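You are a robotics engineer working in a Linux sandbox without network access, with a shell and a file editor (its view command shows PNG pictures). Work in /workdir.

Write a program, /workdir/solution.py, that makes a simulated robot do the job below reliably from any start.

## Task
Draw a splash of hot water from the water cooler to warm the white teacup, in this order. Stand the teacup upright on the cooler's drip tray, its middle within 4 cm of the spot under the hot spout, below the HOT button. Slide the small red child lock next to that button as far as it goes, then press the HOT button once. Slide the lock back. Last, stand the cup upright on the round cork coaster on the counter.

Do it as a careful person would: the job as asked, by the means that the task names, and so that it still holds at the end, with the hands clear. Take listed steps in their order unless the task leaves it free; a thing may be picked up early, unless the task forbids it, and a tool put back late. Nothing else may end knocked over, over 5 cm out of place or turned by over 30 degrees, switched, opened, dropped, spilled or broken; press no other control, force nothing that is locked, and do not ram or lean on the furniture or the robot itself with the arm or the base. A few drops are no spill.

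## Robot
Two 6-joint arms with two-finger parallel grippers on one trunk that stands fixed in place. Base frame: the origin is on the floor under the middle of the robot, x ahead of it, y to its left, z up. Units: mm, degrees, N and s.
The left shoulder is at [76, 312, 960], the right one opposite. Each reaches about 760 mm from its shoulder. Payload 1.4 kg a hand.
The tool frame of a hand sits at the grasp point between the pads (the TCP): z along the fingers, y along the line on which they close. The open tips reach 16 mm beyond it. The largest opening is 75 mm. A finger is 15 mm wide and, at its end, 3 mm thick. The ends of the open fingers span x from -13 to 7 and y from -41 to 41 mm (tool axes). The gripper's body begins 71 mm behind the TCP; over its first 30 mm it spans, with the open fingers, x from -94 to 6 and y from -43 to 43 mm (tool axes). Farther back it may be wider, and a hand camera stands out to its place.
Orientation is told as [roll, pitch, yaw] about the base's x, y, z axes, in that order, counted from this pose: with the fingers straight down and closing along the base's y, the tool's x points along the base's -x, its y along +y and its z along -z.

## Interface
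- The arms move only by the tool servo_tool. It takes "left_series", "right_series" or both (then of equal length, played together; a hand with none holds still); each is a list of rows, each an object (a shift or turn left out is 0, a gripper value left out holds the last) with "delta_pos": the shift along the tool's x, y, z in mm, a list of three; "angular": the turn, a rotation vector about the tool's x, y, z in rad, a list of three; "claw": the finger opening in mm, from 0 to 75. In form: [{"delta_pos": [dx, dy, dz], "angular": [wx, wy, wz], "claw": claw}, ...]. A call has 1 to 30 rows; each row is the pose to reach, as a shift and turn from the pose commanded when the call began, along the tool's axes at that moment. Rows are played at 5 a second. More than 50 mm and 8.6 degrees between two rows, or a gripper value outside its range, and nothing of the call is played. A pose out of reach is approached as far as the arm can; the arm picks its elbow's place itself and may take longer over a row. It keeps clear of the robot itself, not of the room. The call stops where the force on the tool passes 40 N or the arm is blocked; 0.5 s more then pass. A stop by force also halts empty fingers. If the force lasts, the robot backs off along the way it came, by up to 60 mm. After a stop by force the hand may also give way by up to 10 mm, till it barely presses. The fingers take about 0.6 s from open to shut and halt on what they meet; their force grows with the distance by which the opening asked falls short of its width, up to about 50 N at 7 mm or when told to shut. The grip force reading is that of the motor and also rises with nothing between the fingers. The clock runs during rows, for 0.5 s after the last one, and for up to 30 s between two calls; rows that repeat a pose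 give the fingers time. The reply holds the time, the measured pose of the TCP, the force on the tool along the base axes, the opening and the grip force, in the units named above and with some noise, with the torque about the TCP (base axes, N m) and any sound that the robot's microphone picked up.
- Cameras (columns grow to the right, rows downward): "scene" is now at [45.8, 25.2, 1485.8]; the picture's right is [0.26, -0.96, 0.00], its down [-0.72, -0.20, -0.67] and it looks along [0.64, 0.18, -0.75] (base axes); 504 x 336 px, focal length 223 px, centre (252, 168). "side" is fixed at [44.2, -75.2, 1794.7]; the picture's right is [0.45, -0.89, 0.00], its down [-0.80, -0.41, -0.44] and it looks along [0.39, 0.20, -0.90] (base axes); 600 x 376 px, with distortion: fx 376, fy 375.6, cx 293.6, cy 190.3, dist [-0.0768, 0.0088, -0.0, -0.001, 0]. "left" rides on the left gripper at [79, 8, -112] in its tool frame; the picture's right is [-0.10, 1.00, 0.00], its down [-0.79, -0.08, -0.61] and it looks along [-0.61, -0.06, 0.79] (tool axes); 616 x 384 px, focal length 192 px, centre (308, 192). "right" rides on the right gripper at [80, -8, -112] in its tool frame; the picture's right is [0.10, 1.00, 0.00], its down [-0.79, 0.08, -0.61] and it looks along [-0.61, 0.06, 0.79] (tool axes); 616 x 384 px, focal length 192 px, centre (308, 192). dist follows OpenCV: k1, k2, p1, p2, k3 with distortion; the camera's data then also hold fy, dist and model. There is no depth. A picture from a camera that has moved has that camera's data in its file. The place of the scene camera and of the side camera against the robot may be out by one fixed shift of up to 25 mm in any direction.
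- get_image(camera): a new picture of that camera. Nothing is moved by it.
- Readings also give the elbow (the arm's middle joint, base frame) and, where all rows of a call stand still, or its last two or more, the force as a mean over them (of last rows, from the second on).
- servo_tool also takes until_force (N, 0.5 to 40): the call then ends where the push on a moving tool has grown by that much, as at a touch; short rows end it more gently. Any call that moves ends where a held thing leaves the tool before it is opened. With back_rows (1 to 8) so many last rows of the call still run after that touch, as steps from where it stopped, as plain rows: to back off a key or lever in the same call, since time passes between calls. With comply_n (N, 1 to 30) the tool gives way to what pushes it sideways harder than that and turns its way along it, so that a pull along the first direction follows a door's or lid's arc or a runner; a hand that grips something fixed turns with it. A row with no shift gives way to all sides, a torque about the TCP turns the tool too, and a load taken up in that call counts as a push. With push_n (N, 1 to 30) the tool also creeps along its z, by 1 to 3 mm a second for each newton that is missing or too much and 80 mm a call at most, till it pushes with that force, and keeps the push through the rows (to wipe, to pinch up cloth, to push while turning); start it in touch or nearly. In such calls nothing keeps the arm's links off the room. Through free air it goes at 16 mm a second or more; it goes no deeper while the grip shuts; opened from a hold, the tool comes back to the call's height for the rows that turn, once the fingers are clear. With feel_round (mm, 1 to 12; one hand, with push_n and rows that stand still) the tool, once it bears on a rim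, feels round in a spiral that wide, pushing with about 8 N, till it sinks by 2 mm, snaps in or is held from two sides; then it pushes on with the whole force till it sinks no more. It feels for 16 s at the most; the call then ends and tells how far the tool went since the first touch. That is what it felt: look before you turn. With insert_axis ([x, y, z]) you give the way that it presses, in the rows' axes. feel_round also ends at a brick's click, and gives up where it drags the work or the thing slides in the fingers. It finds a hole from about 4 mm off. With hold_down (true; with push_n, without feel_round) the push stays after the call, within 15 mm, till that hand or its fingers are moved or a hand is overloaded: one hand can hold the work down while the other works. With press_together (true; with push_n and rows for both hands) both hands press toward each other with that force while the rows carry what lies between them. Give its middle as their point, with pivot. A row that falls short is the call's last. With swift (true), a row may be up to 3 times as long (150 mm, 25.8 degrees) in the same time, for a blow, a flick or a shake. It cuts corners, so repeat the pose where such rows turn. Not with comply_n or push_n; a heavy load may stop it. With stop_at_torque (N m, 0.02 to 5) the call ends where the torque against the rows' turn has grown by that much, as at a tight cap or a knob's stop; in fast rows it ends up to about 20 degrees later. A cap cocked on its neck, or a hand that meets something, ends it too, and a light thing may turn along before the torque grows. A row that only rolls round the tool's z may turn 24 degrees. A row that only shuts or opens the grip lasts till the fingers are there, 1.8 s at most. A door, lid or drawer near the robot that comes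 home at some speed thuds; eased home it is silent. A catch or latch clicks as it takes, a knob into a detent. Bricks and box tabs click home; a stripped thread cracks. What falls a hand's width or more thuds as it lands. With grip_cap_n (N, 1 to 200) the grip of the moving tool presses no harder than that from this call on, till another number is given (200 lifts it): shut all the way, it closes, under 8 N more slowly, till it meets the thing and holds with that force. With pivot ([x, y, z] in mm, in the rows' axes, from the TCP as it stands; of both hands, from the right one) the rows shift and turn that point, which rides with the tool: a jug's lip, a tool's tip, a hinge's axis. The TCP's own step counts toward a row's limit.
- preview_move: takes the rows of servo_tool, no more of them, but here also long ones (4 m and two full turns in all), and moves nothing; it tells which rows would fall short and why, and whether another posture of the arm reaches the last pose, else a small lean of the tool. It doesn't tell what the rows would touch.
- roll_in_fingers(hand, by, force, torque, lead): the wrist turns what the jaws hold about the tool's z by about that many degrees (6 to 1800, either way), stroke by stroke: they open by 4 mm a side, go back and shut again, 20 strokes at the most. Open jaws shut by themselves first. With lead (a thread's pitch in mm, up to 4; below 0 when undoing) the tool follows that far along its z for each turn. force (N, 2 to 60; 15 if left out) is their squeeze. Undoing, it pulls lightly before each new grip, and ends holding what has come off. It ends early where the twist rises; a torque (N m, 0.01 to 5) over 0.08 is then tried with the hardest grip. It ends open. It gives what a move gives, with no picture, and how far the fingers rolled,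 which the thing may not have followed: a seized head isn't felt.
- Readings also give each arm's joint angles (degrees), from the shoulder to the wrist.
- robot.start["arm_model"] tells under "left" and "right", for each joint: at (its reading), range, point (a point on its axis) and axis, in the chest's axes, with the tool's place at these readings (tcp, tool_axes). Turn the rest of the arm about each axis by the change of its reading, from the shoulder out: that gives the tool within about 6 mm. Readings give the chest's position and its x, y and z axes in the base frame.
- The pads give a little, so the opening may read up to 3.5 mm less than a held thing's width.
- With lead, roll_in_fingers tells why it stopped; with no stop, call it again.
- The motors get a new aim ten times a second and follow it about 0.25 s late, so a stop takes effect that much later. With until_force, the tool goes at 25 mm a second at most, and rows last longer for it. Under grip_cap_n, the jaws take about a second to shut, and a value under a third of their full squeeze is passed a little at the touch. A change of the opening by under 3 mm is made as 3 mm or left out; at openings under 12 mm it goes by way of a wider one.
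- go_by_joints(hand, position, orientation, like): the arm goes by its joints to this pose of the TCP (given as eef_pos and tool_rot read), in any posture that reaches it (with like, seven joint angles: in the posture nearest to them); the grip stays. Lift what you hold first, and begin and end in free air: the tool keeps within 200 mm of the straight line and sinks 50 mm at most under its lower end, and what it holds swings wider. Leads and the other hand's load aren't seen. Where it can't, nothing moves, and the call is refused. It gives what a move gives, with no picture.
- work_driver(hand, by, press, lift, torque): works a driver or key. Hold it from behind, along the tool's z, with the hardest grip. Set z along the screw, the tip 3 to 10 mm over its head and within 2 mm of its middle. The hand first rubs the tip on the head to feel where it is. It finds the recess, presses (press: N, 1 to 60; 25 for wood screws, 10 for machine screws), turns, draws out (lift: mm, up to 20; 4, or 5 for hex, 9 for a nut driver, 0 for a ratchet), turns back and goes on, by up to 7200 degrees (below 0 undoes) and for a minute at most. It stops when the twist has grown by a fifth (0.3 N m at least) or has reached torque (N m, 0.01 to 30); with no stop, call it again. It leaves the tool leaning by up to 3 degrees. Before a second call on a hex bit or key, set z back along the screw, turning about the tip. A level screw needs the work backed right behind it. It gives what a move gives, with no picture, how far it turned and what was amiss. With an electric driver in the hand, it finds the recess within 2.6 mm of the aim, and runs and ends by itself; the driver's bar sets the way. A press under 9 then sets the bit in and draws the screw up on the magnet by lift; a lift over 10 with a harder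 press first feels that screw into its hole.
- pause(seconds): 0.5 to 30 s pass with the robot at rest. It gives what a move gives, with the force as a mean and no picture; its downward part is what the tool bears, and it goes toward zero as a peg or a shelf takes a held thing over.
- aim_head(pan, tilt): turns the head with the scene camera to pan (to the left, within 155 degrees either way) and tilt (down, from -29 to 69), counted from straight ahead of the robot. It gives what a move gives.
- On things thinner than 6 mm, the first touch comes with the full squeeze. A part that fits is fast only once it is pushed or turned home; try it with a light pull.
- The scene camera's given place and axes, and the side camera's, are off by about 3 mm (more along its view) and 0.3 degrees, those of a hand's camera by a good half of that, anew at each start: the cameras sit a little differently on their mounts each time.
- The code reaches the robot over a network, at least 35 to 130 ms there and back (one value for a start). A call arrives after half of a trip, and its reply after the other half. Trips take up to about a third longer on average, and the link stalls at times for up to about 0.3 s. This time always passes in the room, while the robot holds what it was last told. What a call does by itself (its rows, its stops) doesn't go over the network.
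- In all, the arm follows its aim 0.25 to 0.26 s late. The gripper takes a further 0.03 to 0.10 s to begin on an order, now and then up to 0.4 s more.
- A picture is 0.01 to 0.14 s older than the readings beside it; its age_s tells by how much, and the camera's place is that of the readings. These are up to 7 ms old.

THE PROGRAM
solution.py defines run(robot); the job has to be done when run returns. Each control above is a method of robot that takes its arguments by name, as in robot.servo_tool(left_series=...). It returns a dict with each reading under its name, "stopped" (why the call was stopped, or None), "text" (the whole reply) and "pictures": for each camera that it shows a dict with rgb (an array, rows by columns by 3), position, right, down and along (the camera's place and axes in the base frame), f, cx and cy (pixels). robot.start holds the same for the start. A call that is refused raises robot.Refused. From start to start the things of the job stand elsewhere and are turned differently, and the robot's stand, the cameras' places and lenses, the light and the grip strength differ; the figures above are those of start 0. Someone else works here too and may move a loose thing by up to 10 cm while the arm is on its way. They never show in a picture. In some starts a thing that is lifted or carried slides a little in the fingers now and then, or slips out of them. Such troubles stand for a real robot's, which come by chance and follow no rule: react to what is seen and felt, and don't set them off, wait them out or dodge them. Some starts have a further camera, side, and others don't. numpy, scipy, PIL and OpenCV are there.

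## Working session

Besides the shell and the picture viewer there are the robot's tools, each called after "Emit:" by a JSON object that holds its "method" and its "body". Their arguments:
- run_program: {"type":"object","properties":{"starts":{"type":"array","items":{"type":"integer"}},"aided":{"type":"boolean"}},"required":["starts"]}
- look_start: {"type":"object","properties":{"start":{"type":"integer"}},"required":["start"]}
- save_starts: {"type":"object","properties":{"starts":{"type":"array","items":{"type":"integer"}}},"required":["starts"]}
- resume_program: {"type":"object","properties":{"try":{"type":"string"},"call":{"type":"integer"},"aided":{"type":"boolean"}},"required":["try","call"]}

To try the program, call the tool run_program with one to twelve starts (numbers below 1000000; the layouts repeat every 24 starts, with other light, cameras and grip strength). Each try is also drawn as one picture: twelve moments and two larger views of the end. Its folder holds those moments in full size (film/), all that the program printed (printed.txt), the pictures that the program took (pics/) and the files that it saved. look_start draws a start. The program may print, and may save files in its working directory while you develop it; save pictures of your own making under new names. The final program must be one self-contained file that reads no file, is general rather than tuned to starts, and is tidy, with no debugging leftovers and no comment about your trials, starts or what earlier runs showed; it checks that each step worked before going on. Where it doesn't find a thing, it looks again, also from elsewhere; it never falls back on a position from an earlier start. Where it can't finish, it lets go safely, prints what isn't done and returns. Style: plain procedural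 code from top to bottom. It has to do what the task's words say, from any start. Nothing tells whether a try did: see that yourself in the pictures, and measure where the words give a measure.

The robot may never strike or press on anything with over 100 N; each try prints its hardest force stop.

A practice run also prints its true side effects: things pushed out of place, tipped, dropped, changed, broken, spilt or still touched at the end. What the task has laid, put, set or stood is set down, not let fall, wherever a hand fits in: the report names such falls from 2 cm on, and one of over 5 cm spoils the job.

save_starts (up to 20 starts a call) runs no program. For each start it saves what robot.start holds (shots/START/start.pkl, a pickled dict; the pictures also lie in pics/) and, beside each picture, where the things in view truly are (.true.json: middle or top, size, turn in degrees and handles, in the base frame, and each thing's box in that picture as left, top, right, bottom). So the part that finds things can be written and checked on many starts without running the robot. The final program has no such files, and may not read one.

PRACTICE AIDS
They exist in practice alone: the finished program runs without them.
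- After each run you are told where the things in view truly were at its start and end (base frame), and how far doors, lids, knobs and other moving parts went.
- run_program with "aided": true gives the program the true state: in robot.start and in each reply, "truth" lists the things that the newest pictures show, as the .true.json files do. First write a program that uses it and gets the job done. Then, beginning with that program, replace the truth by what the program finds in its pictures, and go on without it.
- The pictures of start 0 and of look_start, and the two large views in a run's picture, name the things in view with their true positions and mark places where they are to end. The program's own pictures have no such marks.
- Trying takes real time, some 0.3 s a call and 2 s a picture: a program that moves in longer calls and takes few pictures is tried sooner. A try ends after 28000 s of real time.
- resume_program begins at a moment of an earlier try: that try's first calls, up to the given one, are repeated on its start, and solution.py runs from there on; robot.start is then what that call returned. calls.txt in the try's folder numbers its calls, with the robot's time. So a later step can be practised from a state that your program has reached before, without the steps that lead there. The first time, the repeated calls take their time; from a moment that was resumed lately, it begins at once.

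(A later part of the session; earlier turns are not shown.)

Emit:
{"method": "run_program", "body": {"starts": [1058,1059,1060,1061,1062,1063,1064,1065,1066,1067,1068,1069]}}

```text
start 1058: the program ran to its end; ended at 339 s after 285 calls; force stops 0; side effects: none; picture: runs/044_start1058/film.png
truly, at the start (base frame, mm): teacup middle [490.0, 311.0, 941.0], turned 170.0 degrees; tray under the hot spout top [585.0, -180.0, 600.0], turned -90.0 degrees; water cooler child lock middle [512.0, -115.0, 900.0], slid to -0.0 (shut 0.0, open 22.0); water cooler hot button middle [516.0, -180.0, 900.0], slid to -0.0 (shut 0.0, open 3.0); cork coaster middle [366.0, 494.0, 913.0], turned 137.0 degrees; water cooler cold button middle [516.0, -300.0, 900.0], slid to -0.0 (shut 0.0, open 3.0); water bill envelope middle [510.0, 655.0, 911.0], turned 20.0 degrees; dishwasher start button middle [316.0, 731.0, 815.0], slid to -0.0 (shut 0.0, open 3.0); end cabinet drawer middle [518.0, 429.0, 776.0], slid to 0.0 (shut 0.0, open 420.0); power bill envelope middle [540.0, 675.0, 914.0], turned -10.0 degrees; dishwasher cancel button middle [316.0, 801.0, 815.0], slid to -0.0 (shut 0.0, open 3.0); empty five-gallon jug middle [690.0, -250.0, 1242.0], turned 0.0 degrees
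truly, at the end (base frame, mm): teacup middle [366.0, 494.0, 947.0], turned -147.0 degrees; tray under the hot spout top [585.0, -180.0, 600.0], turned -90.0 degrees; water cooler child lock middle [512.0, -115.0, 900.0], slid to -0.0 (shut 0.0, open 22.0); water cooler hot button middle [516.0, -180.0, 900.0], slid to -0.0 (shut 0.0, open 3.0); cork coaster middle [366.0, 494.0, 913.0], turned 137.0 degrees; dishwasher start button middle [316.0, 731.0, 815.0], slid to -0.0 (shut 0.0, open 3.0); water bill envelope middle [510.0, 655.0, 911.0], turned 20.0 degrees; dishwasher cancel button middle [316.0, 801.0, 815.0], slid to -0.0 (shut 0.0, open 3.0); power bill envelope middle [540.0, 675.0, 914.0], turned -10.0 degrees; water cooler cold button middle [516.0, -300.0, 900.0], slid to -0.0 (shut 0.0, open 3.0); end cabinet drawer middle [518.0, 429.0, 776.0], slid to 0.0 (shut 0.0, open 420.0)
truly, parts that move: water cooler child lock slides from 0 (shut) to 22 (open) mm: -0 at the start, -0 to 22 on the way, -0 at the end; water cooler hot button slides from 0 (shut) to 3 (open) mm: -0 at the start, -0 to 3 on the way, -0 at the end; water cooler cold button slides from 0 (shut) to 3 (open) mm: -0 at the start, -0 to -0 on the way, -0 at the end; dishwasher start button slides from 0 (shut) to 3 (open) mm: -0 at the start, -0 to -0 on the way, -0 at the end; end cabinet drawer slides from 0 (shut) to 420 (open) mm: 0 at the start, 0 to 0 on the way, 0 at the end; dishwasher cancel button slides from 0 (shut) to 3 (open) mm: -0 at the start, -0 to -0 on the way, -0 at the end; water cooler door turns from 0 (shut) to 100 (open) degrees: 0 at the start, 0 to 0 on the way, 0 at the end
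Done: the cup stands on the coaster with its splash of hot water.

start 1059: the program ran to its end; ended at 392 s after 316 calls; force stops 0; side effects: none; picture: runs/044_start1059/film.png
truly, at the start (base frame, mm): teacup middle [564.0, 272.0, 941.0], turned 6.0 degrees; tray under the hot spout top [585.0, -180.0, 600.0], turned -90.0 degrees; water cooler child lock middle [512.0, -115.0, 900.0], slid to -0.0 (shut 0.0, open 22.0); water cooler hot button middle [516.0, -180.0, 900.0], slid to -0.0 (shut 0.0, open 3.0); cork coaster middle [455.0, 441.0, 913.0], turned 176.0 degrees; water cooler cold button middle [516.0, -300.0, 900.0], slid to -0.0 (shut 0.0, open 3.0); dishwasher start button middle [316.0, 731.0, 815.0], slid to -0.0 (shut 0.0, open 3.0); water bill envelope middle [547.0, 600.0, 911.0], turned 20.0 degrees; end cabinet drawer middle [518.0, 429.0, 776.0], slid to 0.0 (shut 0.0, open 420.0); power bill envelope middle [577.0, 620.0, 914.0], turned -10.0 degrees; dishwasher cancel button middle [316.0, 801.0, 815.0], slid to -0.0 (shut 0.0, open 3.0); empty five-gallon jug middle [690.0, -250.0, 1242.0], turned 0.0 degrees
truly, at the end (base frame, mm): teacup middle [446.0, 439.0, 947.0], turned -162.0 degrees; tray under the hot spout top [585.0, -180.0, 600.0], turned -90.0 degrees; water cooler child lock middle [512.0, -115.0, 900.0], slid to -0.0 (shut 0.0, open 22.0); water cooler hot button middle [516.0, -180.0, 900.0], slid to -0.0 (shut 0.0, open 3.0); cork coaster middle [455.0, 441.0, 913.0], turned 176.0 degrees; dishwasher start button middle [316.0, 731.0, 815.0], slid to -0.0 (shut 0.0, open 3.0); water bill envelope middle [547.0, 600.0, 911.0], turned 20.0 degrees; dishwasher cancel button middle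 [316.0, 801.0, 815.0], slid to -0.0 (shut 0.0, open 3.0); power bill envelope middle [577.0, 620.0, 914.0], turned -10.0 degrees; end cabinet drawer middle [518.0, 429.0, 776.0], slid to 0.0 (shut 0.0, open 420.0); water cooler cold button middle [516.0, -300.0, 900.0], slid to -0.0 (shut 0.0, open 3.0)
truly, parts that move: water cooler child lock slides from 0 (shut) to 22 (open) mm: -0 at the start, -0 to 22 on the way, -0 at the end; water cooler hot button slides from 0 (shut) to 3 (open) mm: -0 at the start, -0 to 3 on the way, -0 at the end; water cooler cold button slides from 0 (shut) to 3 (open) mm: -0 at the start, -0 to -0 on the way, -0 at the end; dishwasher start button slides from 0 (shut) to 3 (open) mm: -0 at the start, -0 to -0 on the way, -0 at the end; end cabinet drawer slides from 0 (shut) to 420 (open) mm: 0 at the start, 0 to 0 on the way, 0 at the end; dishwasher cancel button slides from 0 (shut) to 3 (open) mm: -0 at the start, -0 to -0 on the way, -0 at the end; water cooler door turns from 0 (shut) to 100 (open) degrees: 0 at the start, 0 to 0 on the way, 0 at the end
Trouble: the left hand did not see the cup.
Done: the cup stands on the coaster with its splash of hot water.

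start 1060: the program ran to its end; ended at 322 s after 230 calls; force stops 0; side effects: none; picture: runs/044_start1060/film.png
truly, at the start (base frame, mm): teacup middle [361.0, 267.0, 941.0], turned 94.0 degrees; tray under the hot spout top [585.0, -230.0, 600.0], turned -90.0 degrees; water cooler child lock middle [512.0, -165.0, 900.0], slid to -0.0 (shut 0.0, open 22.0); water cooler hot button middle [516.0, -230.0, 900.0], slid to -0.0 (shut 0.0, open 3.0); cork coaster middle [576.0, 243.0, 913.0], turned -52.0 degrees; dishwasher start button middle [316.0, 681.0, 815.0], slid to -0.0 (shut 0.0, open 3.0); water bill envelope middle [568.0, 550.0, 911.0], turned 20.0 degrees; dishwasher cancel button middle [316.0, 751.0, 815.0], slid to -0.0 (shut 0.0, open 3.0); end cabinet drawer middle [518.0, 379.0, 776.0], slid to 0.0 (shut 0.0, open 420.0); power bill envelope middle [598.0, 570.0, 914.0], turned -10.0 degrees; empty five-gallon jug middle [690.0, -300.0, 1242.0], turned 0.0 degrees
truly, at the end (base frame, mm): teacup middle [350.0, 208.0, 941.0], turned -135.0 degrees; tray under the hot spout top [585.0, -230.0, 600.0], turned -90.0 degrees; water cooler child lock middle [512.0, -165.0, 900.0], slid to -0.0 (shut 0.0, open 22.0); water cooler hot button middle [516.0, -230.0, 900.0], slid to -0.0 (shut 0.0, open 3.0); cork coaster middle [576.0, 243.0, 913.0], turned -52.0 degrees; water cooler cold button middle [516.0, -350.0, 900.0], slid to -0.0 (shut 0.0, open 3.0); water bill envelope middle [568.0, 550.0, 911.0], turned 20.0 degrees; power bill envelope middle [598.0, 570.0, 914.0], turned -10.0 degrees; end cabinet drawer middle [518.0, 379.0, 776.0], slid to 0.0 (shut 0.0, open 420.0)
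truly, parts that move: water cooler child lock slides from 0 (shut) to 22 (open) mm: -0 at the start, -0 to -0 on the way, -0 at the end; water cooler hot button slides from 0 (shut) to 3 (open) mm: -0 at the start, -0 to -0 on the way, -0 at the end; dishwasher start button slides from 0 (shut) to 3 (open) mm: -0 at the start, -0 to -0 on the way, -0 at the end; dishwasher cancel button slides from 0 (shut) to 3 (open) mm: -0 at the start, -0 to -0 on the way, -0 at the end; end cabinet drawer slides from 0 (shut) to 420 (open) mm: 0 at the start, 0 to 0 on the way, 0 at the end; water cooler cold button slides from 0 (shut) to 3 (open) mm: -0 at the start, -0 to -0 on the way, -0 at the end; cooler bag lid turns from 0 (shut) to 105 (open) degrees: -0 at the start, -0 to -0 on the way, -0 at the end; dishwasher cycle dial turns from 0 (shut) to 120 (open) degrees: 0 at the start, 0 to 0 on the way, 0 at the end
Trouble: the right hand did not see the cup.
Trouble: the right hand did not see the cup.
Trouble: the right hand did not see the cup.
Trouble: the left hand did not see the cup.
Trouble: the left hand did not see the cup.
Trouble: the right hand did not see the cup.
Not done: stand the cup under the hot spout; slide the child lock open; press HOT; slide the child lock back; stand the cup on the coaster

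start 1061: the program ran to its end; ended at 358 s after 315 calls; force stops 0; side effects: none; picture: runs/044_start1061/film.png
truly, at the start (base frame, mm): teacup middle [478.0, 262.0, 941.0], turned -150.0 degrees; tray under the hot spout top [585.0, -180.0, 600.0], turned -90.0 degrees; water cooler child lock middle [512.0, -115.0, 900.0], slid to -0.0 (shut 0.0, open 22.0); water cooler hot button middle [516.0, -180.0, 900.0], slid to -0.0 (shut 0.0, open 3.0); cork coaster middle [490.0, 432.0, 913.0], turned 60.0 degrees; water cooler cold button middle [516.0, -300.0, 900.0], slid to -0.0 (shut 0.0, open 3.0); water bill envelope middle [441.0, 600.0, 911.0], turned 20.0 degrees; power bill envelope middle [471.0, 620.0, 914.0], turned -10.0 degrees; dishwasher start button middle [316.0, 731.0, 815.0], slid to -0.0 (shut 0.0, open 3.0); end cabinet drawer middle [518.0, 429.0, 776.0], slid to 0.0 (shut 0.0, open 420.0); dishwasher cancel button middle [316.0, 801.0, 815.0], slid to -0.0 (shut 0.0, open 3.0); empty five-gallon jug middle [690.0, -250.0, 1242.0], turned 0.0 degrees
truly, at the end (base frame, mm): teacup middle [485.0, 431.0, 947.0], turned -158.0 degrees; tray under the hot spout top [585.0, -180.0, 600.0], turned -90.0 degrees; water cooler child lock middle [512.0, -115.0, 900.0], slid to -0.0 (shut 0.0, open 22.0); water cooler hot button middle [516.0, -180.0, 900.0], slid to -0.0 (shut 0.0, open 3.0); cork coaster middle [490.0, 432.0, 913.0], turned 60.0 degrees; water bill envelope middle [441.0, 600.0, 911.0], turned 20.0 degrees; power bill envelope middle [471.0, 620.0, 914.0], turned -10.0 degrees; dishwasher start button middle [316.0, 731.0, 815.0], slid to -0.0 (shut 0.0, open 3.0); dishwasher cancel button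 middle [316.0, 801.0, 815.0], slid to -0.0 (shut 0.0, open 3.0); water cooler cold button middle [516.0, -300.0, 900.0], slid to -0.0 (shut 0.0, open 3.0); end cabinet drawer middle [518.0, 429.0, 776.0], slid to 0.0 (shut 0.0, open 420.0)
truly, parts that move: water cooler child lock slides from 0 (shut) to 22 (open) mm: -0 at the start, -0 to 22 on the way, -0 at the end; water cooler hot button slides from 0 (shut) to 3 (open) mm: -0 at the start, -0 to 3 on the way, -0 at the end; water cooler cold button slides from 0 (shut) to 3 (open) mm: -0 at the start, -0 to -0 on the way, -0 at the end; dishwasher start button slides from 0 (shut) to 3 (open) mm: -0 at the start, -0 to -0 on the way, -0 at the end; end cabinet drawer slides from 0 (shut) to 420 (open) mm: 0 at the start, 0 to 0 on the way, 0 at the end; dishwasher cancel button slides from 0 (shut) to 3 (open) mm: -0 at the start, -0 to -0 on the way, -0 at the end; water cooler door turns from 0 (shut) to 100 (open) degrees: 0 at the start, 0 to 0 on the way, 0 at the end
Trouble: the left hand did not see the cup.
Done: the cup stands on the coaster with its splash of hot water.

start 1062: the program ran to its end; ended at 381 s after 333 calls; force stops 0; side effects: none; picture: runs/044_start1062/film.png
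truly, at the start (base frame, mm): teacup middle [429.0, 207.0, 941.0], turned -81.0 degrees; tray under the hot spout top [585.0, -230.0, 600.0], turned -90.0 degrees; water cooler child lock middle [512.0, -165.0, 900.0], slid to -0.0 (shut 0.0, open 22.0); water cooler hot button middle [516.0, -230.0, 900.0], slid to -0.0 (shut 0.0, open 3.0); cork coaster middle [420.0, 417.0, 913.0], turned 134.0 degrees; dishwasher start button middle [316.0, 681.0, 815.0], slid to -0.0 (shut 0.0, open 3.0); water bill envelope middle [510.0, 583.0, 911.0], turned 20.0 degrees; power bill envelope middle [540.0, 603.0, 914.0], turned -10.0 degrees; dishwasher cancel button middle [316.0, 751.0, 815.0], slid to -0.0 (shut 0.0, open 3.0); end cabinet drawer middle [518.0, 379.0, 776.0], slid to 0.0 (shut 0.0, open 420.0); empty five-gallon jug middle [690.0, -300.0, 1242.0], turned 0.0 degrees
truly, at the end (base frame, mm): teacup middle [426.0, 417.0, 947.0], turned -165.0 degrees; tray under the hot spout top [585.0, -230.0, 600.0], turned -90.0 degrees; water cooler child lock middle [512.0, -165.0, 900.0], slid to -0.0 (shut 0.0, open 22.0); water cooler hot button middle [516.0, -230.0, 900.0], slid to -0.0 (shut 0.0, open 3.0); cork coaster middle [420.0, 417.0, 913.0], turned 134.0 degrees; dishwasher start button middle [316.0, 681.0, 815.0], slid to -0.0 (shut 0.0, open 3.0); water bill envelope middle [510.0, 583.0, 911.0], turned 20.0 degrees; dishwasher cancel button middle [316.0, 751.0, 815.0], slid to -0.0 (shut 0.0, open 3.0); water cooler cold button middle [516.0, -350.0, 900.0], slid to -0.0 (shut 0.0, open 3.0); power bill envelope middle [540.0, 603.0, 914.0], turned -10.0 degrees
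truly, parts that move: water cooler child lock slides from 0 (shut) to 22 (open) mm: -0 at the start, -0 to 22 on the way, -0 at the end; water cooler hot button slides from 0 (shut) to 3 (open) mm: -0 at the start, -0 to 3 on the way, -0 at the end; dishwasher start button slides from 0 (shut) to 3 (open) mm: -0 at the start, -0 to -0 on the way, -0 at the end; dishwasher cancel button slides from 0 (shut) to 3 (open) mm: -0 at the start, -0 to -0 on the way, -0 at the end; end cabinet drawer slides from 0 (shut) to 420 (open) mm: 0 at the start, 0 to 0 on the way, 0 at the end; water cooler cold button slides from 0 (shut) to 3 (open) mm: -0 at the start, -0 to -0 on the way, -0 at the end; water cooler door turns from 0 (shut) to 100 (open) degrees: 0 at the start, 0 to 0 on the way, 0 at the end
Trouble: the cup does not stand as it did.
Done: the cup stands on the coaster with its splash of hot water.

start 1063: the program ran to its end; ended at 448 s after 375 calls; force stops 0; side effects: teacup tipped; spilled 54 ml or g; teacup was dropped, not set down; something was spilt; picture: runs/044_start1063/film.png
truly, at the start (base frame, mm): teacup middle [389.0, 271.0, 941.0], turned 85.0 degrees; tray under the hot spout top [585.0, -180.0, 600.0], turned -90.0 degrees; water cooler child lock middle [512.0, -115.0, 900.0], slid to -0.0 (shut 0.0, open 22.0); water cooler hot button middle [516.0, -180.0, 900.0], slid to -0.0 (shut 0.0, open 3.0); cork coaster middle [406.0, 453.0, 913.0], turned 96.0 degrees; water cooler cold button middle [516.0, -300.0, 900.0], slid to -0.0 (shut 0.0, open 3.0); dishwasher start button middle [316.0, 731.0, 815.0], slid to -0.0 (shut 0.0, open 3.0); water bill envelope middle [570.0, 600.0, 911.0], turned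 20.0 degrees; end cabinet drawer middle [518.0, 429.0, 776.0], slid to 0.0 (shut 0.0, open 420.0); dishwasher cancel button middle [316.0, 801.0, 815.0], slid to -0.0 (shut 0.0, open 3.0); power bill envelope middle [600.0, 620.0, 914.0], turned -10.0 degrees; empty five-gallon jug middle [690.0, -250.0, 1242.0], turned 0.0 degrees
truly, at the end (base frame, mm): teacup middle [393.0, -95.0, 29.0], turned 111.0 degrees; tray under the hot spout top [585.0, -180.0, 600.0], turned -90.0 degrees; water cooler child lock middle [512.0, -115.0, 900.0], slid to -0.0 (shut 0.0, open 22.0); water cooler hot button middle [516.0, -180.0, 900.0], slid to -0.0 (shut 0.0, open 3.0); cork coaster middle [406.0, 453.0, 913.0], turned 96.0 degrees; dishwasher start button middle [316.0, 731.0, 815.0], slid to -0.0 (shut 0.0, open 3.0); dishwasher cancel button middle [316.0, 801.0, 815.0], slid to -0.0 (shut 0.0, open 3.0); water bill envelope middle [570.0, 600.0, 911.0], turned 20.0 degrees; water cooler cold button middle [516.0, -300.0, 900.0], slid to -0.0 (shut 0.0, open 3.0); end cabinet drawer middle [518.0, 429.0, 776.0], slid to 0.0 (shut 0.0, open 420.0); power bill envelope middle [600.0, 620.0, 914.0], turned -10.0 degrees
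truly, parts that move: water cooler child lock slides from 0 (shut) to 22 (open) mm: -0 at the start, -0 to 22 on the way, -0 at the end; water cooler hot button slides from 0 (shut) to 3 (open) mm: -0 at the start, -0 to 3 on the way, -0 at the end; water cooler cold button slides from 0 (shut) to 3 (open) mm: -0 at the start, -0 to -0 on the way, -0 at the end; dishwasher start button slides from 0 (shut) to 3 (open) mm: -0 at the start, -0 to -0 on the way, -0 at the end; end cabinet drawer slides from 0 (shut) to 420 (open) mm: 0 at the start, 0 to 0 on the way, 0 at the end; dishwasher cancel button slides from 0 (shut) to 3 (open) mm: -0 at the start, -0 to -0 on the way, -0 at the end; water cooler door turns from 0 (shut) to 100 (open) degrees: 0 at the start, 0 to 0 on the way, 0 at the end
Trouble: the cup slipped out of the fingers.
Trouble: the right hand did not see the cup.
Trouble: the right hand did not see the cup.
Trouble: the right hand did not see the cup.
Trouble: the right hand did not see the cup.
Trouble: the right hand did not see the cup.
Not done: stand the cup on the coaster

start 1064: the program ran to its end; ended at 338 s after 296 calls; force stops 0; side effects: none; picture: runs/044_start1064/film.png
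truly, at the start (base frame, mm): teacup middle [369.0, 308.0, 941.0], turned -73.0 degrees; tray under the hot spout top [585.0, -180.0, 600.0], turned -90.0 degrees; water cooler child lock middle [512.0, -115.0, 900.0], slid to -0.0 (shut 0.0, open 22.0); water cooler hot button middle [516.0, -180.0, 900.0], slid to -0.0 (shut 0.0, open 3.0); cork coaster middle [577.0, 420.0, 913.0], turned -92.0 degrees; water cooler cold button middle [516.0, -300.0, 900.0], slid to -0.0 (shut 0.0, open 3.0); dishwasher start button middle [316.0, 731.0, 815.0], slid to -0.0 (shut 0.0, open 3.0); water bill envelope middle [510.0, 663.0, 911.0], turned 20.0 degrees; end cabinet drawer middle [518.0, 429.0, 776.0], slid to 0.0 (shut 0.0, open 420.0); power bill envelope middle [540.0, 683.0, 914.0], turned -10.0 degrees; dishwasher cancel button middle [316.0, 801.0, 815.0], slid to -0.0 (shut 0.0, open 3.0); empty five-gallon jug middle [690.0, -250.0, 1242.0], turned 0.0 degrees
truly, at the end (base frame, mm): teacup middle [573.0, 416.0, 947.0], turned -163.0 degrees; tray under the hot spout top [585.0, -180.0, 600.0], turned -90.0 degrees; water cooler child lock middle [512.0, -115.0, 900.0], slid to -0.0 (shut 0.0, open 22.0); water cooler hot button middle [516.0, -180.0, 900.0], slid to -0.0 (shut 0.0, open 3.0); cork coaster middle [577.0, 420.0, 913.0], turned -92.0 degrees; dishwasher start button middle [316.0, 731.0, 815.0], slid to -0.0 (shut 0.0, open 3.0); water bill envelope middle [510.0, 663.0, 911.0], turned 20.0 degrees; power bill envelope middle [540.0, 683.0, 914.0], turned -10.0 degrees; end cabinet drawer middle [518.0, 429.0, 776.0], slid to 0.0 (shut 0.0, open 420.0); water cooler cold button middle [516.0, -300.0, 900.0], slid to -0.0 (shut 0.0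, open 3.0)
truly, parts that move: water cooler child lock slides from 0 (shut) to 22 (open) mm: -0 at the start, -0 to 22 on the way, -0 at the end; water cooler hot button slides from 0 (shut) to 3 (open) mm: -0 at the start, -0 to 3 on the way, -0 at the end; water cooler cold button slides from 0 (shut) to 3 (open) mm: -0 at the start, -0 to -0 on the way, -0 at the end; dishwasher start button slides from 0 (shut) to 3 (open) mm: -0 at the start, -0 to -0 on the way, -0 at the end; end cabinet drawer slides from 0 (shut) to 420 (open) mm: 0 at the start, 0 to 0 on the way, 0 at the end; dishwasher cancel button slides from 0 (shut) to 3 (open) mm: -0 at the start, -0 to -0 on the way, -0 at the end; water cooler door turns from 0 (shut) to 100 (open) degrees: 0 at the start, 0 to 0 on the way, 0 at the end
Done: the cup stands on the coaster with its splash of hot water.

start 1065: the program ran to its end; ended at 369 s after 300 calls; force stops 0; side effects: none; picture: runs/044_start1065/film.png
truly, at the start (base frame, mm): teacup middle [355.0, 280.0, 941.0], turned 73.0 degrees; tray under the hot spout top [585.0, -180.0, 600.0], turned -90.0 degrees; water cooler child lock middle [512.0, -115.0, 900.0], slid to -0.0 (shut 0.0, open 22.0); water cooler hot button middle [516.0, -180.0, 900.0], slid to -0.0 (shut 0.0, open 3.0); cork coaster middle [527.0, 354.0, 913.0], turned -169.0 degrees; water cooler cold button middle [516.0, -300.0, 900.0], slid to -0.0 (shut 0.0, open 3.0); water bill envelope middle [510.0, 569.0, 911.0], turned 20.0 degrees; power bill envelope middle [540.0, 589.0, 914.0], turned -10.0 degrees; dishwasher start button middle [316.0, 731.0, 815.0], slid to -0.0 (shut 0.0, open 3.0); end cabinet drawer middle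 [518.0, 429.0, 776.0], slid to 0.0 (shut 0.0, open 420.0); dishwasher cancel button middle [316.0, 801.0, 815.0], slid to -0.0 (shut 0.0, open 3.0); empty five-gallon jug middle [690.0, -250.0, 1242.0], turned 0.0 degrees
truly, at the end (base frame, mm): teacup middle [521.0, 351.0, 947.0], turned -171.0 degrees; tray under the hot spout top [585.0, -180.0, 600.0], turned -90.0 degrees; water cooler child lock middle [512.0, -115.0, 900.0], slid to -0.0 (shut 0.0, open 22.0); water cooler hot button middle [516.0, -180.0, 900.0], slid to -0.0 (shut 0.0, open 3.0); cork coaster middle [527.0, 354.0, 913.0], turned -169.0 degrees; dishwasher start button middle [316.0, 731.0, 815.0], slid to -0.0 (shut 0.0, open 3.0); water bill envelope middle [510.0, 569.0, 911.0], turned 20.0 degrees; power bill envelope middle [540.0, 589.0, 914.0], turned -10.0 degrees; dishwasher cancel button middle [316.0, 801.0, 815.0], slid to -0.0 (shut 0.0, open 3.0); water cooler cold button middle [516.0, -300.0, 900.0], slid to -0.0 (shut 0.0, open 3.0); end cabinet drawer middle [518.0, 429.0, 776.0], slid to 0.0 (shut 0.0, open 420.0)
truly, parts that move: water cooler child lock slides from 0 (shut) to 22 (open) mm: -0 at the start, -0 to 22 on the way, -0 at the end; water cooler hot button slides from 0 (shut) to 3 (open) mm: -0 at the start, -0 to 3 on the way, -0 at the end; water cooler cold button slides from 0 (shut) to 3 (open) mm: -0 at the start, -0 to -0 on the way, -0 at the end; dishwasher start button slides from 0 (shut) to 3 (open) mm: -0 at the start, -0 to -0 on the way, -0 at the end; end cabinet drawer slides from 0 (shut) to 420 (open) mm: 0 at the start, 0 to 0 on the way, 0 at the end; dishwasher cancel button slides from 0 (shut) to 3 (open) mm: -0 at the start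, -0 to -0 on the way, -0 at the end; water cooler door turns from 0 (shut) to 100 (open) degrees: 0 at the start, 0 to 0 on the way, 0 at the end
Done: the cup stands on the coaster with its splash of hot water.

start 1066: the program ran to its end; ended at 392 s after 327 calls; force stops 0; side effects: none; picture: runs/044_start1066/film.png
truly, at the start (base frame, mm): teacup middle [522.0, 270.0, 941.0], turned 12.0 degrees; tray under the hot spout top [585.0, -180.0, 600.0], turned -90.0 degrees; water cooler child lock middle [512.0, -115.0, 900.0], slid to -0.0 (shut 0.0, open 22.0); water cooler hot button middle [516.0, -180.0, 900.0], slid to -0.0 (shut 0.0, open 3.0); cork coaster middle [398.0, 471.0, 913.0], turned 15.0 degrees; water cooler cold button middle [516.0, -300.0, 900.0], slid to -0.0 (shut 0.0, open 3.0); water bill envelope middle [510.0, 633.0, 911.0], turned 20.0 degrees; dishwasher start button middle [316.0, 731.0, 815.0], slid to -0.0 (shut 0.0, open 3.0); power bill envelope middle [540.0, 653.0, 914.0], turned -10.0 degrees; end cabinet drawer middle [518.0, 429.0, 776.0], slid to 0.0 (shut 0.0, open 420.0); dishwasher cancel button middle [316.0, 801.0, 815.0], slid to -0.0 (shut 0.0, open 3.0); empty five-gallon jug middle [690.0, -250.0, 1242.0], turned 0.0 degrees
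truly, at the end (base frame, mm): teacup middle [393.0, 467.0, 947.0], turned -156.0 degrees; tray under the hot spout top [585.0, -180.0, 600.0], turned -90.0 degrees; water cooler child lock middle [512.0, -115.0, 900.0], slid to -0.0 (shut 0.0, open 22.0); water cooler hot button middle [516.0, -180.0, 900.0], slid to -0.0 (shut 0.0, open 3.0); cork coaster middle [398.0, 471.0, 913.0], turned 15.0 degrees; dishwasher start button middle [316.0, 731.0, 815.0], slid to -0.0 (shut 0.0, open 3.0); water bill envelope middle [510.0, 633.0, 911.0], turned 20.0 degrees; power bill envelope middle [540.0, 653.0, 914.0], turned -10.0 degrees; dishwasher cancel button middle [316.0, 801.0, 815.0], slid to -0.0 (shut 0.0, open 3.0); water cooler cold button middle [516.0, -300.0, 900.0], slid to -0.0 (shut 0.0, open 3.0); end cabinet drawer middle [518.0, 429.0, 776.0], slid to 0.0 (shut 0.0, open 420.0)
truly, parts that move: water cooler child lock slides from 0 (shut) to 22 (open) mm: -0 at the start, -0 to 22 on the way, -0 at the end; water cooler hot button slides from 0 (shut) to 3 (open) mm: -0 at the start, -0 to 3 on the way, -0 at the end; water cooler cold button slides from 0 (shut) to 3 (open) mm: -0 at the start, -0 to -0 on the way, -0 at the end; dishwasher start button slides from 0 (shut) to 3 (open) mm: -0 at the start, -0 to -0 on the way, -0 at the end; end cabinet drawer slides from 0 (shut) to 420 (open) mm: 0 at the start, 0 to 0 on the way, 0 at the end; dishwasher cancel button slides from 0 (shut) to 3 (open) mm: -0 at the start, -0 to -0 on the way, -0 at the end; water cooler door turns from 0 (shut) to 100 (open) degrees: 0 at the start, 0 to 0 on the way, 0 at the end
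Trouble: the cup swung down in the fingers.
Done: the cup stands on the coaster with its splash of hot water.

start 1067: the program ran to its end; ended at 381 s after 335 calls; force stops 0; side effects: none; picture: runs/044_start1067/film.png
truly, at the start (base frame, mm): teacup middle [417.0, 390.0, 941.0], turned 13.0 degrees; tray under the hot spout top [585.0, -180.0, 600.0], turned -90.0 degrees; water cooler child lock middle [512.0, -115.0, 900.0], slid to -0.0 (shut 0.0, open 22.0); water cooler hot button middle [516.0, -180.0, 900.0], slid to -0.0 (shut 0.0, open 3.0); cork coaster middle [598.0, 512.0, 913.0], turned 84.0 degrees; water cooler cold button middle [516.0, -300.0, 900.0], slid to -0.0 (shut 0.0, open 3.0); dishwasher start button middle [316.0, 731.0, 815.0], slid to -0.0 (shut 0.0, open 3.0); water bill envelope middle [510.0, 678.0, 911.0], turned 20.0 degrees; end cabinet drawer middle [518.0, 429.0, 776.0], slid to 0.0 (shut 0.0, open 420.0); power bill envelope middle [540.0, 698.0, 914.0], turned -10.0 degrees; dishwasher cancel button middle [316.0, 801.0, 815.0], slid to -0.0 (shut 0.0, open 3.0); empty five-gallon jug middle [690.0, -250.0, 1242.0], turned 0.0 degrees
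truly, at the end (base frame, mm): teacup middle [596.0, 506.0, 947.0], turned -160.0 degrees; tray under the hot spout top [585.0, -180.0, 600.0], turned -90.0 degrees; water cooler child lock middle [512.0, -115.0, 900.0], slid to -0.0 (shut 0.0, open 22.0); water cooler hot button middle [516.0, -180.0, 900.0], slid to -0.0 (shut 0.0, open 3.0); cork coaster middle [598.0, 512.0, 913.0], turned 84.0 degrees; dishwasher start button middle [316.0, 731.0, 815.0], slid to -0.0 (shut 0.0, open 3.0); water bill envelope middle [510.0, 678.0, 911.0], turned 20.0 degrees; dishwasher cancel button middle [316.0, 801.0, 815.0], slid to -0.0 (shut 0.0, open 3.0); power bill envelope middle [540.0, 698.0, 914.0], turned -10.0 degrees; water cooler cold button middle [516.0, -300.0, 900.0], slid to -0.0 (shut 0.0, open 3.0); end cabinet drawer middle [518.0, 429.0, 776.0], slid to 0.0 (shut 0.0, open 420.0)
truly, parts that move: water cooler child lock slides from 0 (shut) to 22 (open) mm: -0 at the start, -0 to 22 on the way, -0 at the end; water cooler hot button slides from 0 (shut) to 3 (open) mm: -0 at the start, -0 to 3 on the way, -0 at the end; water cooler cold button slides from 0 (shut) to 3 (open) mm: -0 at the start, -0 to -0 on the way, -0 at the end; dishwasher start button slides from 0 (shut) to 3 (open) mm: -0 at the start, -0 to -0 on the way, -0 at the end; end cabinet drawer slides from 0 (shut) to 420 (open) mm: 0 at the start, 0 to 0 on the way, 0 at the end; dishwasher cancel button slides from 0 (shut) to 3 (open) mm: -0 at the start, -0 to -0 on the way, -0 at the end; water cooler door turns from 0 (shut) to 100 (open) degrees: 0 at the start, 0 to 0 on the way, 0 at the end
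Done: the cup stands on the coaster with its splash of hot water.

start 1068: the program ran to its end; ended at 327 s after 280 calls; force stops 0; side effects: none; picture: runs/044_start1068/film.png
truly, at the start (base frame, mm): teacup middle [344.0, 284.0, 941.0], turned 177.0 degrees; tray under the hot spout top [585.0, -180.0, 600.0], turned -90.0 degrees; water cooler child lock middle [512.0, -115.0, 900.0], slid to -0.0 (shut 0.0, open 22.0); water cooler hot button middle [516.0, -180.0, 900.0], slid to -0.0 (shut 0.0, open 3.0); cork coaster middle [501.0, 319.0, 913.0], turned 179.0 degrees; water cooler cold button middle [516.0, -300.0, 900.0], slid to -0.0 (shut 0.0, open 3.0); dishwasher start button middle [316.0, 731.0, 815.0], slid to -0.0 (shut 0.0, open 3.0); water bill envelope middle [558.0, 600.0, 911.0], turned 20.0 degrees; end cabinet drawer middle [518.0, 429.0, 776.0], slid to 0.0 (shut 0.0, open 420.0); power bill envelope middle [588.0, 620.0, 914.0], turned -10.0 degrees; dishwasher cancel button middle [316.0, 801.0, 815.0], slid to -0.0 (shut 0.0, open 3.0); empty five-gallon jug middle [690.0, -250.0, 1242.0], turned 0.0 degrees
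truly, at the end (base frame, mm): teacup middle [492.0, 324.0, 947.0], turned 176.0 degrees; tray under the hot spout top [585.0, -180.0, 600.0], turned -90.0 degrees; water cooler child lock middle [512.0, -115.0, 900.0], slid to -0.0 (shut 0.0, open 22.0); water cooler hot button middle [516.0, -180.0, 900.0], slid to -0.0 (shut 0.0, open 3.0); cork coaster middle [501.0, 319.0, 913.0], turned 179.0 degrees; dishwasher start button middle [316.0, 731.0, 815.0], slid to -0.0 (shut 0.0, open 3.0); water bill envelope middle [558.0, 600.0, 911.0], turned 20.0 degrees; water cooler cold button middle [516.0, -300.0, 900.0], slid to -0.0 (shut 0.0, open 3.0); power bill envelope middle [588.0, 620.0, 914.0], turned -10.0 degrees; end cabinet drawer middle [518.0, 429.0, 776.0], slid to 0.0 (shut 0.0, open 420.0)
truly, parts that move: water cooler child lock slides from 0 (shut) to 22 (open) mm: -0 at the start, -0 to 22 on the way, -0 at the end; water cooler hot button slides from 0 (shut) to 3 (open) mm: -0 at the start, -0 to 3 on the way, -0 at the end; water cooler cold button slides from 0 (shut) to 3 (open) mm: -0 at the start, -0 to -0 on the way, -0 at the end; dishwasher start button slides from 0 (shut) to 3 (open) mm: -0 at the start, -0 to -0 on the way, -0 at the end; end cabinet drawer slides from 0 (shut) to 420 (open) mm: 0 at the start, 0 to 0 on the way, 0 at the end; dishwasher cancel button slides from 0 (shut) to 3 (open) mm: -0 at the start, -0 to -0 on the way, -0 at the end; water cooler door turns from 0 (shut) to 100 (open) degrees: 0 at the start, 0 to 0 on the way, 0 at the end
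Done: the cup stands on the coaster with its splash of hot water.

start 1069: the program ran to its end; ended at 331 s after 283 calls; force stops 0; side effects: none; picture: runs/044_start1069/film.png
truly, at the start (base frame, mm): teacup middle [559.0, 310.0, 941.0], turned 109.0 degrees; tray under the hot spout top [585.0, -180.0, 600.0], turned -90.0 degrees; water cooler child lock middle [512.0, -115.0, 900.0], slid to -0.0 (shut 0.0, open 22.0); water cooler hot button middle [516.0, -180.0, 900.0], slid to -0.0 (shut 0.0, open 3.0); cork coaster middle [427.0, 439.0, 913.0], turned -168.0 degrees; water cooler cold button middle [516.0, -300.0, 900.0], slid to -0.0 (shut 0.0, open 3.0); dishwasher start button middle [316.0, 731.0, 815.0], slid to -0.0 (shut 0.0, open 3.0); water bill envelope middle [552.0, 600.0, 911.0], turned 20.0 degrees; end cabinet drawer middle [518.0, 429.0, 776.0], slid to 0.0 (shut 0.0, open 420.0); power bill envelope middle [582.0, 620.0, 914.0], turned -10.0 degrees; dishwasher cancel button middle [316.0, 801.0, 815.0], slid to -0.0 (shut 0.0, open 3.0); empty five-gallon jug middle [690.0, -250.0, 1242.0], turned 0.0 degrees
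truly, at the end (base frame, mm): teacup middle [429.0, 433.0, 947.0], turned -157.0 degrees; tray under the hot spout top [585.0, -180.0, 600.0], turned -90.0 degrees; water cooler child lock middle [512.0, -115.0, 900.0], slid to -0.0 (shut 0.0, open 22.0); water cooler hot button middle [516.0, -180.0, 900.0], slid to -0.0 (shut 0.0, open 3.0); cork coaster middle [427.0, 439.0, 913.0], turned -168.0 degrees; dishwasher start button middle [316.0, 731.0, 815.0], slid to -0.0 (shut 0.0, open 3.0); water bill envelope middle [552.0, 600.0, 911.0], turned 20.0 degrees; dishwasher cancel button middle [316.0, 801.0, 815.0], slid to -0.0 (shut 0.0, open 3.0); water cooler cold button middle [516.0, -300.0, 900.0], slid to -0.0 (shut 0.0, open 3.0); power bill envelope middle [582.0, 620.0, 914.0], turned -10.0 degrees; end cabinet drawer middle [518.0, 429.0, 776.0], slid to 0.0 (shut 0.0, open 420.0)
truly, parts that move: water cooler child lock slides from 0 (shut) to 22 (open) mm: -0 at the start, -0 to 22 on the way, -0 at the end; water cooler hot button slides from 0 (shut) to 3 (open) mm: -0 at the start, -0 to 3 on the way, -0 at the end; water cooler cold button slides from 0 (shut) to 3 (open) mm: -0 at the start, -0 to -0 on the way, -0 at the end; dishwasher start button slides from 0 (shut) to 3 (open) mm: -0 at the start, -0 to -0 on the way, -0 at the end; end cabinet drawer slides from 0 (shut) to 420 (open) mm: 0 at the start, 0 to 0 on the way, 0 at the end; dishwasher cancel button slides from 0 (shut) to 3 (open) mm: -0 at the start, -0 to -0 on the way, -0 at the end; water cooler door turns from 0 (shut) to 100 (open) degrees: 0 at the start, 0 to 0 on the way, 0 at the end
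Done: the cup stands on the coaster with its splash of hot water.
```

```bash
cd /workdir; ls; ls runs | tail -20; cat runs/044_start1060/printed.txt; cat runs/044_start1060/calls.txt | head -100; ls runs/044_start1060/pics
```

```text
dev
pics
ref.pkl
runs
shots
solution.py
src
src_bak2
src_bak3
src_bak4
src_bak5
start0
summ.py
view
038_start1050
039_start1056
040_start1050
041_start1049
041_start1050
041_start1056
042_start1056
043_start1049
044_start1058
044_start1059
044_start1060
044_start1061
044_start1062
044_start1063
044_start1064
044_start1065
044_start1066
044_start1067
044_start1068
044_start1069
Trouble: the right hand did not see the cup.
Trouble: the right hand did not see the cup.
Trouble: the right hand did not see the cup.
Trouble: the left hand did not see the cup.
Trouble: the left hand did not see the cup.
Trouble: the right hand did not see the cup.
Not done: stand the cup under the hot spout; slide the child lock open; press HOT; slide the child lock back; stand the cup on the coaster
1 2.9 s servo_tool
2 4.1 s servo_tool
3 6.0 s servo_tool
4 8.7 s servo_tool
5 9.9 s aim_head
6 11.0 s pause
7 11.2 s get_image
8 13.1 s servo_tool
9 14.9 s servo_tool
10 16.8 s servo_tool
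11 18.1 s servo_tool
12 19.0 s servo_tool
13 19.1 s get_image
14 20.1 s servo_tool
15 21.2 s servo_tool
16 23.8 s servo_tool
17 25.0 s aim_head
18 26.1 s pause
19 26.3 s get_image
20 29.5 s servo_tool
21 31.4 s servo_tool
22 32.9 s servo_tool
23 33.0 s get_image
24 35.7 s servo_tool
25 39.2 s servo_tool
26 39.3 s get_image
27 41.7 s servo_tool
28 43.1 s servo_tool
29 44.8 s servo_tool
30 46.2 s servo_tool
31 47.3 s servo_tool
32 53.3 s servo_tool
33 54.2 s servo_tool
34 55.1 s servo_tool
35 56.0 s servo_tool
36 56.8 s servo_tool
37 57.7 s servo_tool
38 58.6 s servo_tool
39 59.4 s servo_tool
40 60.3 s servo_tool
41 61.1 s servo_tool
42 62.0 s servo_tool
43 62.9 s servo_tool
44 64.7 s servo_tool
45 66.5 s servo_tool
46 69.4 s servo_tool
47 69.5 s get_image
48 71.6 s servo_tool
49 73.5 s servo_tool
50 75.5 s servo_tool
51 78.2 s servo_tool
52 80.9 s servo_tool
53 82.8 s servo_tool
54 85.2 s servo_tool
55 85.3 s get_image
56 87.1 s servo_tool
57 87.2 s get_image
58 89.0 s servo_tool
59 90.0 s servo_tool
60 90.2 s get_image
61 92.0 s servo_tool
62 92.8 s servo_tool
63 93.1 s get_image
64 94.9 s servo_tool
65 95.8 s servo_tool
66 96.0 s get_image
67 98.4 s servo_tool
68 99.2 s servo_tool
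69 100.7 s servo_tool
70 102.7 s servo_tool
71 105.6 s servo_tool
72 108.3 s servo_tool
73 109.1 s servo_tool
74 110.0 s servo_tool
75 111.4 s aim_head
76 112.5 s pause
77 112.7 s get_image
78 115.2 s servo_tool
79 117.1 s servo_tool
80 118.5 s servo_tool
81 118.7 s get_image
82 121.2 s servo_tool
83 123.2 s servo_tool
84 125.1 s servo_tool
85 127.8 s servo_tool
86 130.6 s servo_tool
87 132.1 s servo_tool
88 134.6 s servo_tool
89 135.4 s servo_tool
90 135.6 s get_image
91 137.1 s servo_tool
92 137.3 s get_image
93 139.0 s servo_tool
94 139.9 s servo_tool
95 140.1 s get_image
96 142.0 s servo_tool
97 142.8 s servo_tool
98 143.0 s get_image
99 144.8 s servo_tool
100 145.7 s servo_tool
000_left.json
000_left.png
000_right.json
000_right.png
000_scene.json
000_scene.png
000_side.json
000_side.png
009_scene.json
009_scene.png
016_right.json
016_right.png
023_scene.json
023_scene.png
028_left.json
028_left.png
032_left.json
032_left.png
057_left.json
057_left.png
068_right.json
068_right.png
070_right.json
070_right.png
073_right.json
073_right.png
077_right.json
077_right.png
080_right.json
080_right.png
094_scene.json
094_scene.png
098_left.json
098_left.png
110_right.json
110_right.png
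112_right.json
112_right.png
116_right.json
116_right.png
119_right.json
119_right.png
122_right.json
122_right.png
135_scene.json
135_scene.png
139_left.json
139_left.png
149_right.json
149_right.png
151_right.json
151_right.png
154_right.json
154_right.png
157_right.json
157_right.png
161_right.json
161_right.png
173_scene.json
173_scene.png
175_left.json
175_left.png
177_left.json
177_left.png
179_left.json
179_left.png
181_left.json
181_left.png
184_left.json
184_left.png
195_scene.json
195_scene.png
198_scene.json
198_scene.png
201_scene.json
201_scene.png
204_scene.json
204_scene.png
206_left.json
206_left.png
208_left.json
208_left.png
210_left.json
210_left.png
212_left.json
212_left.png
214_left.json
214_left.png
225_scene.json
225_scene.png
228_scene.json
228_scene.png
231_scene.json
231_scene.png
235_left.json
235_left.png
246_right.json
246_right.png
248_right.json
248_right.png
250_right.json
250_right.png
252_right.json
252_right.png
256_right.json
256_right.png
```

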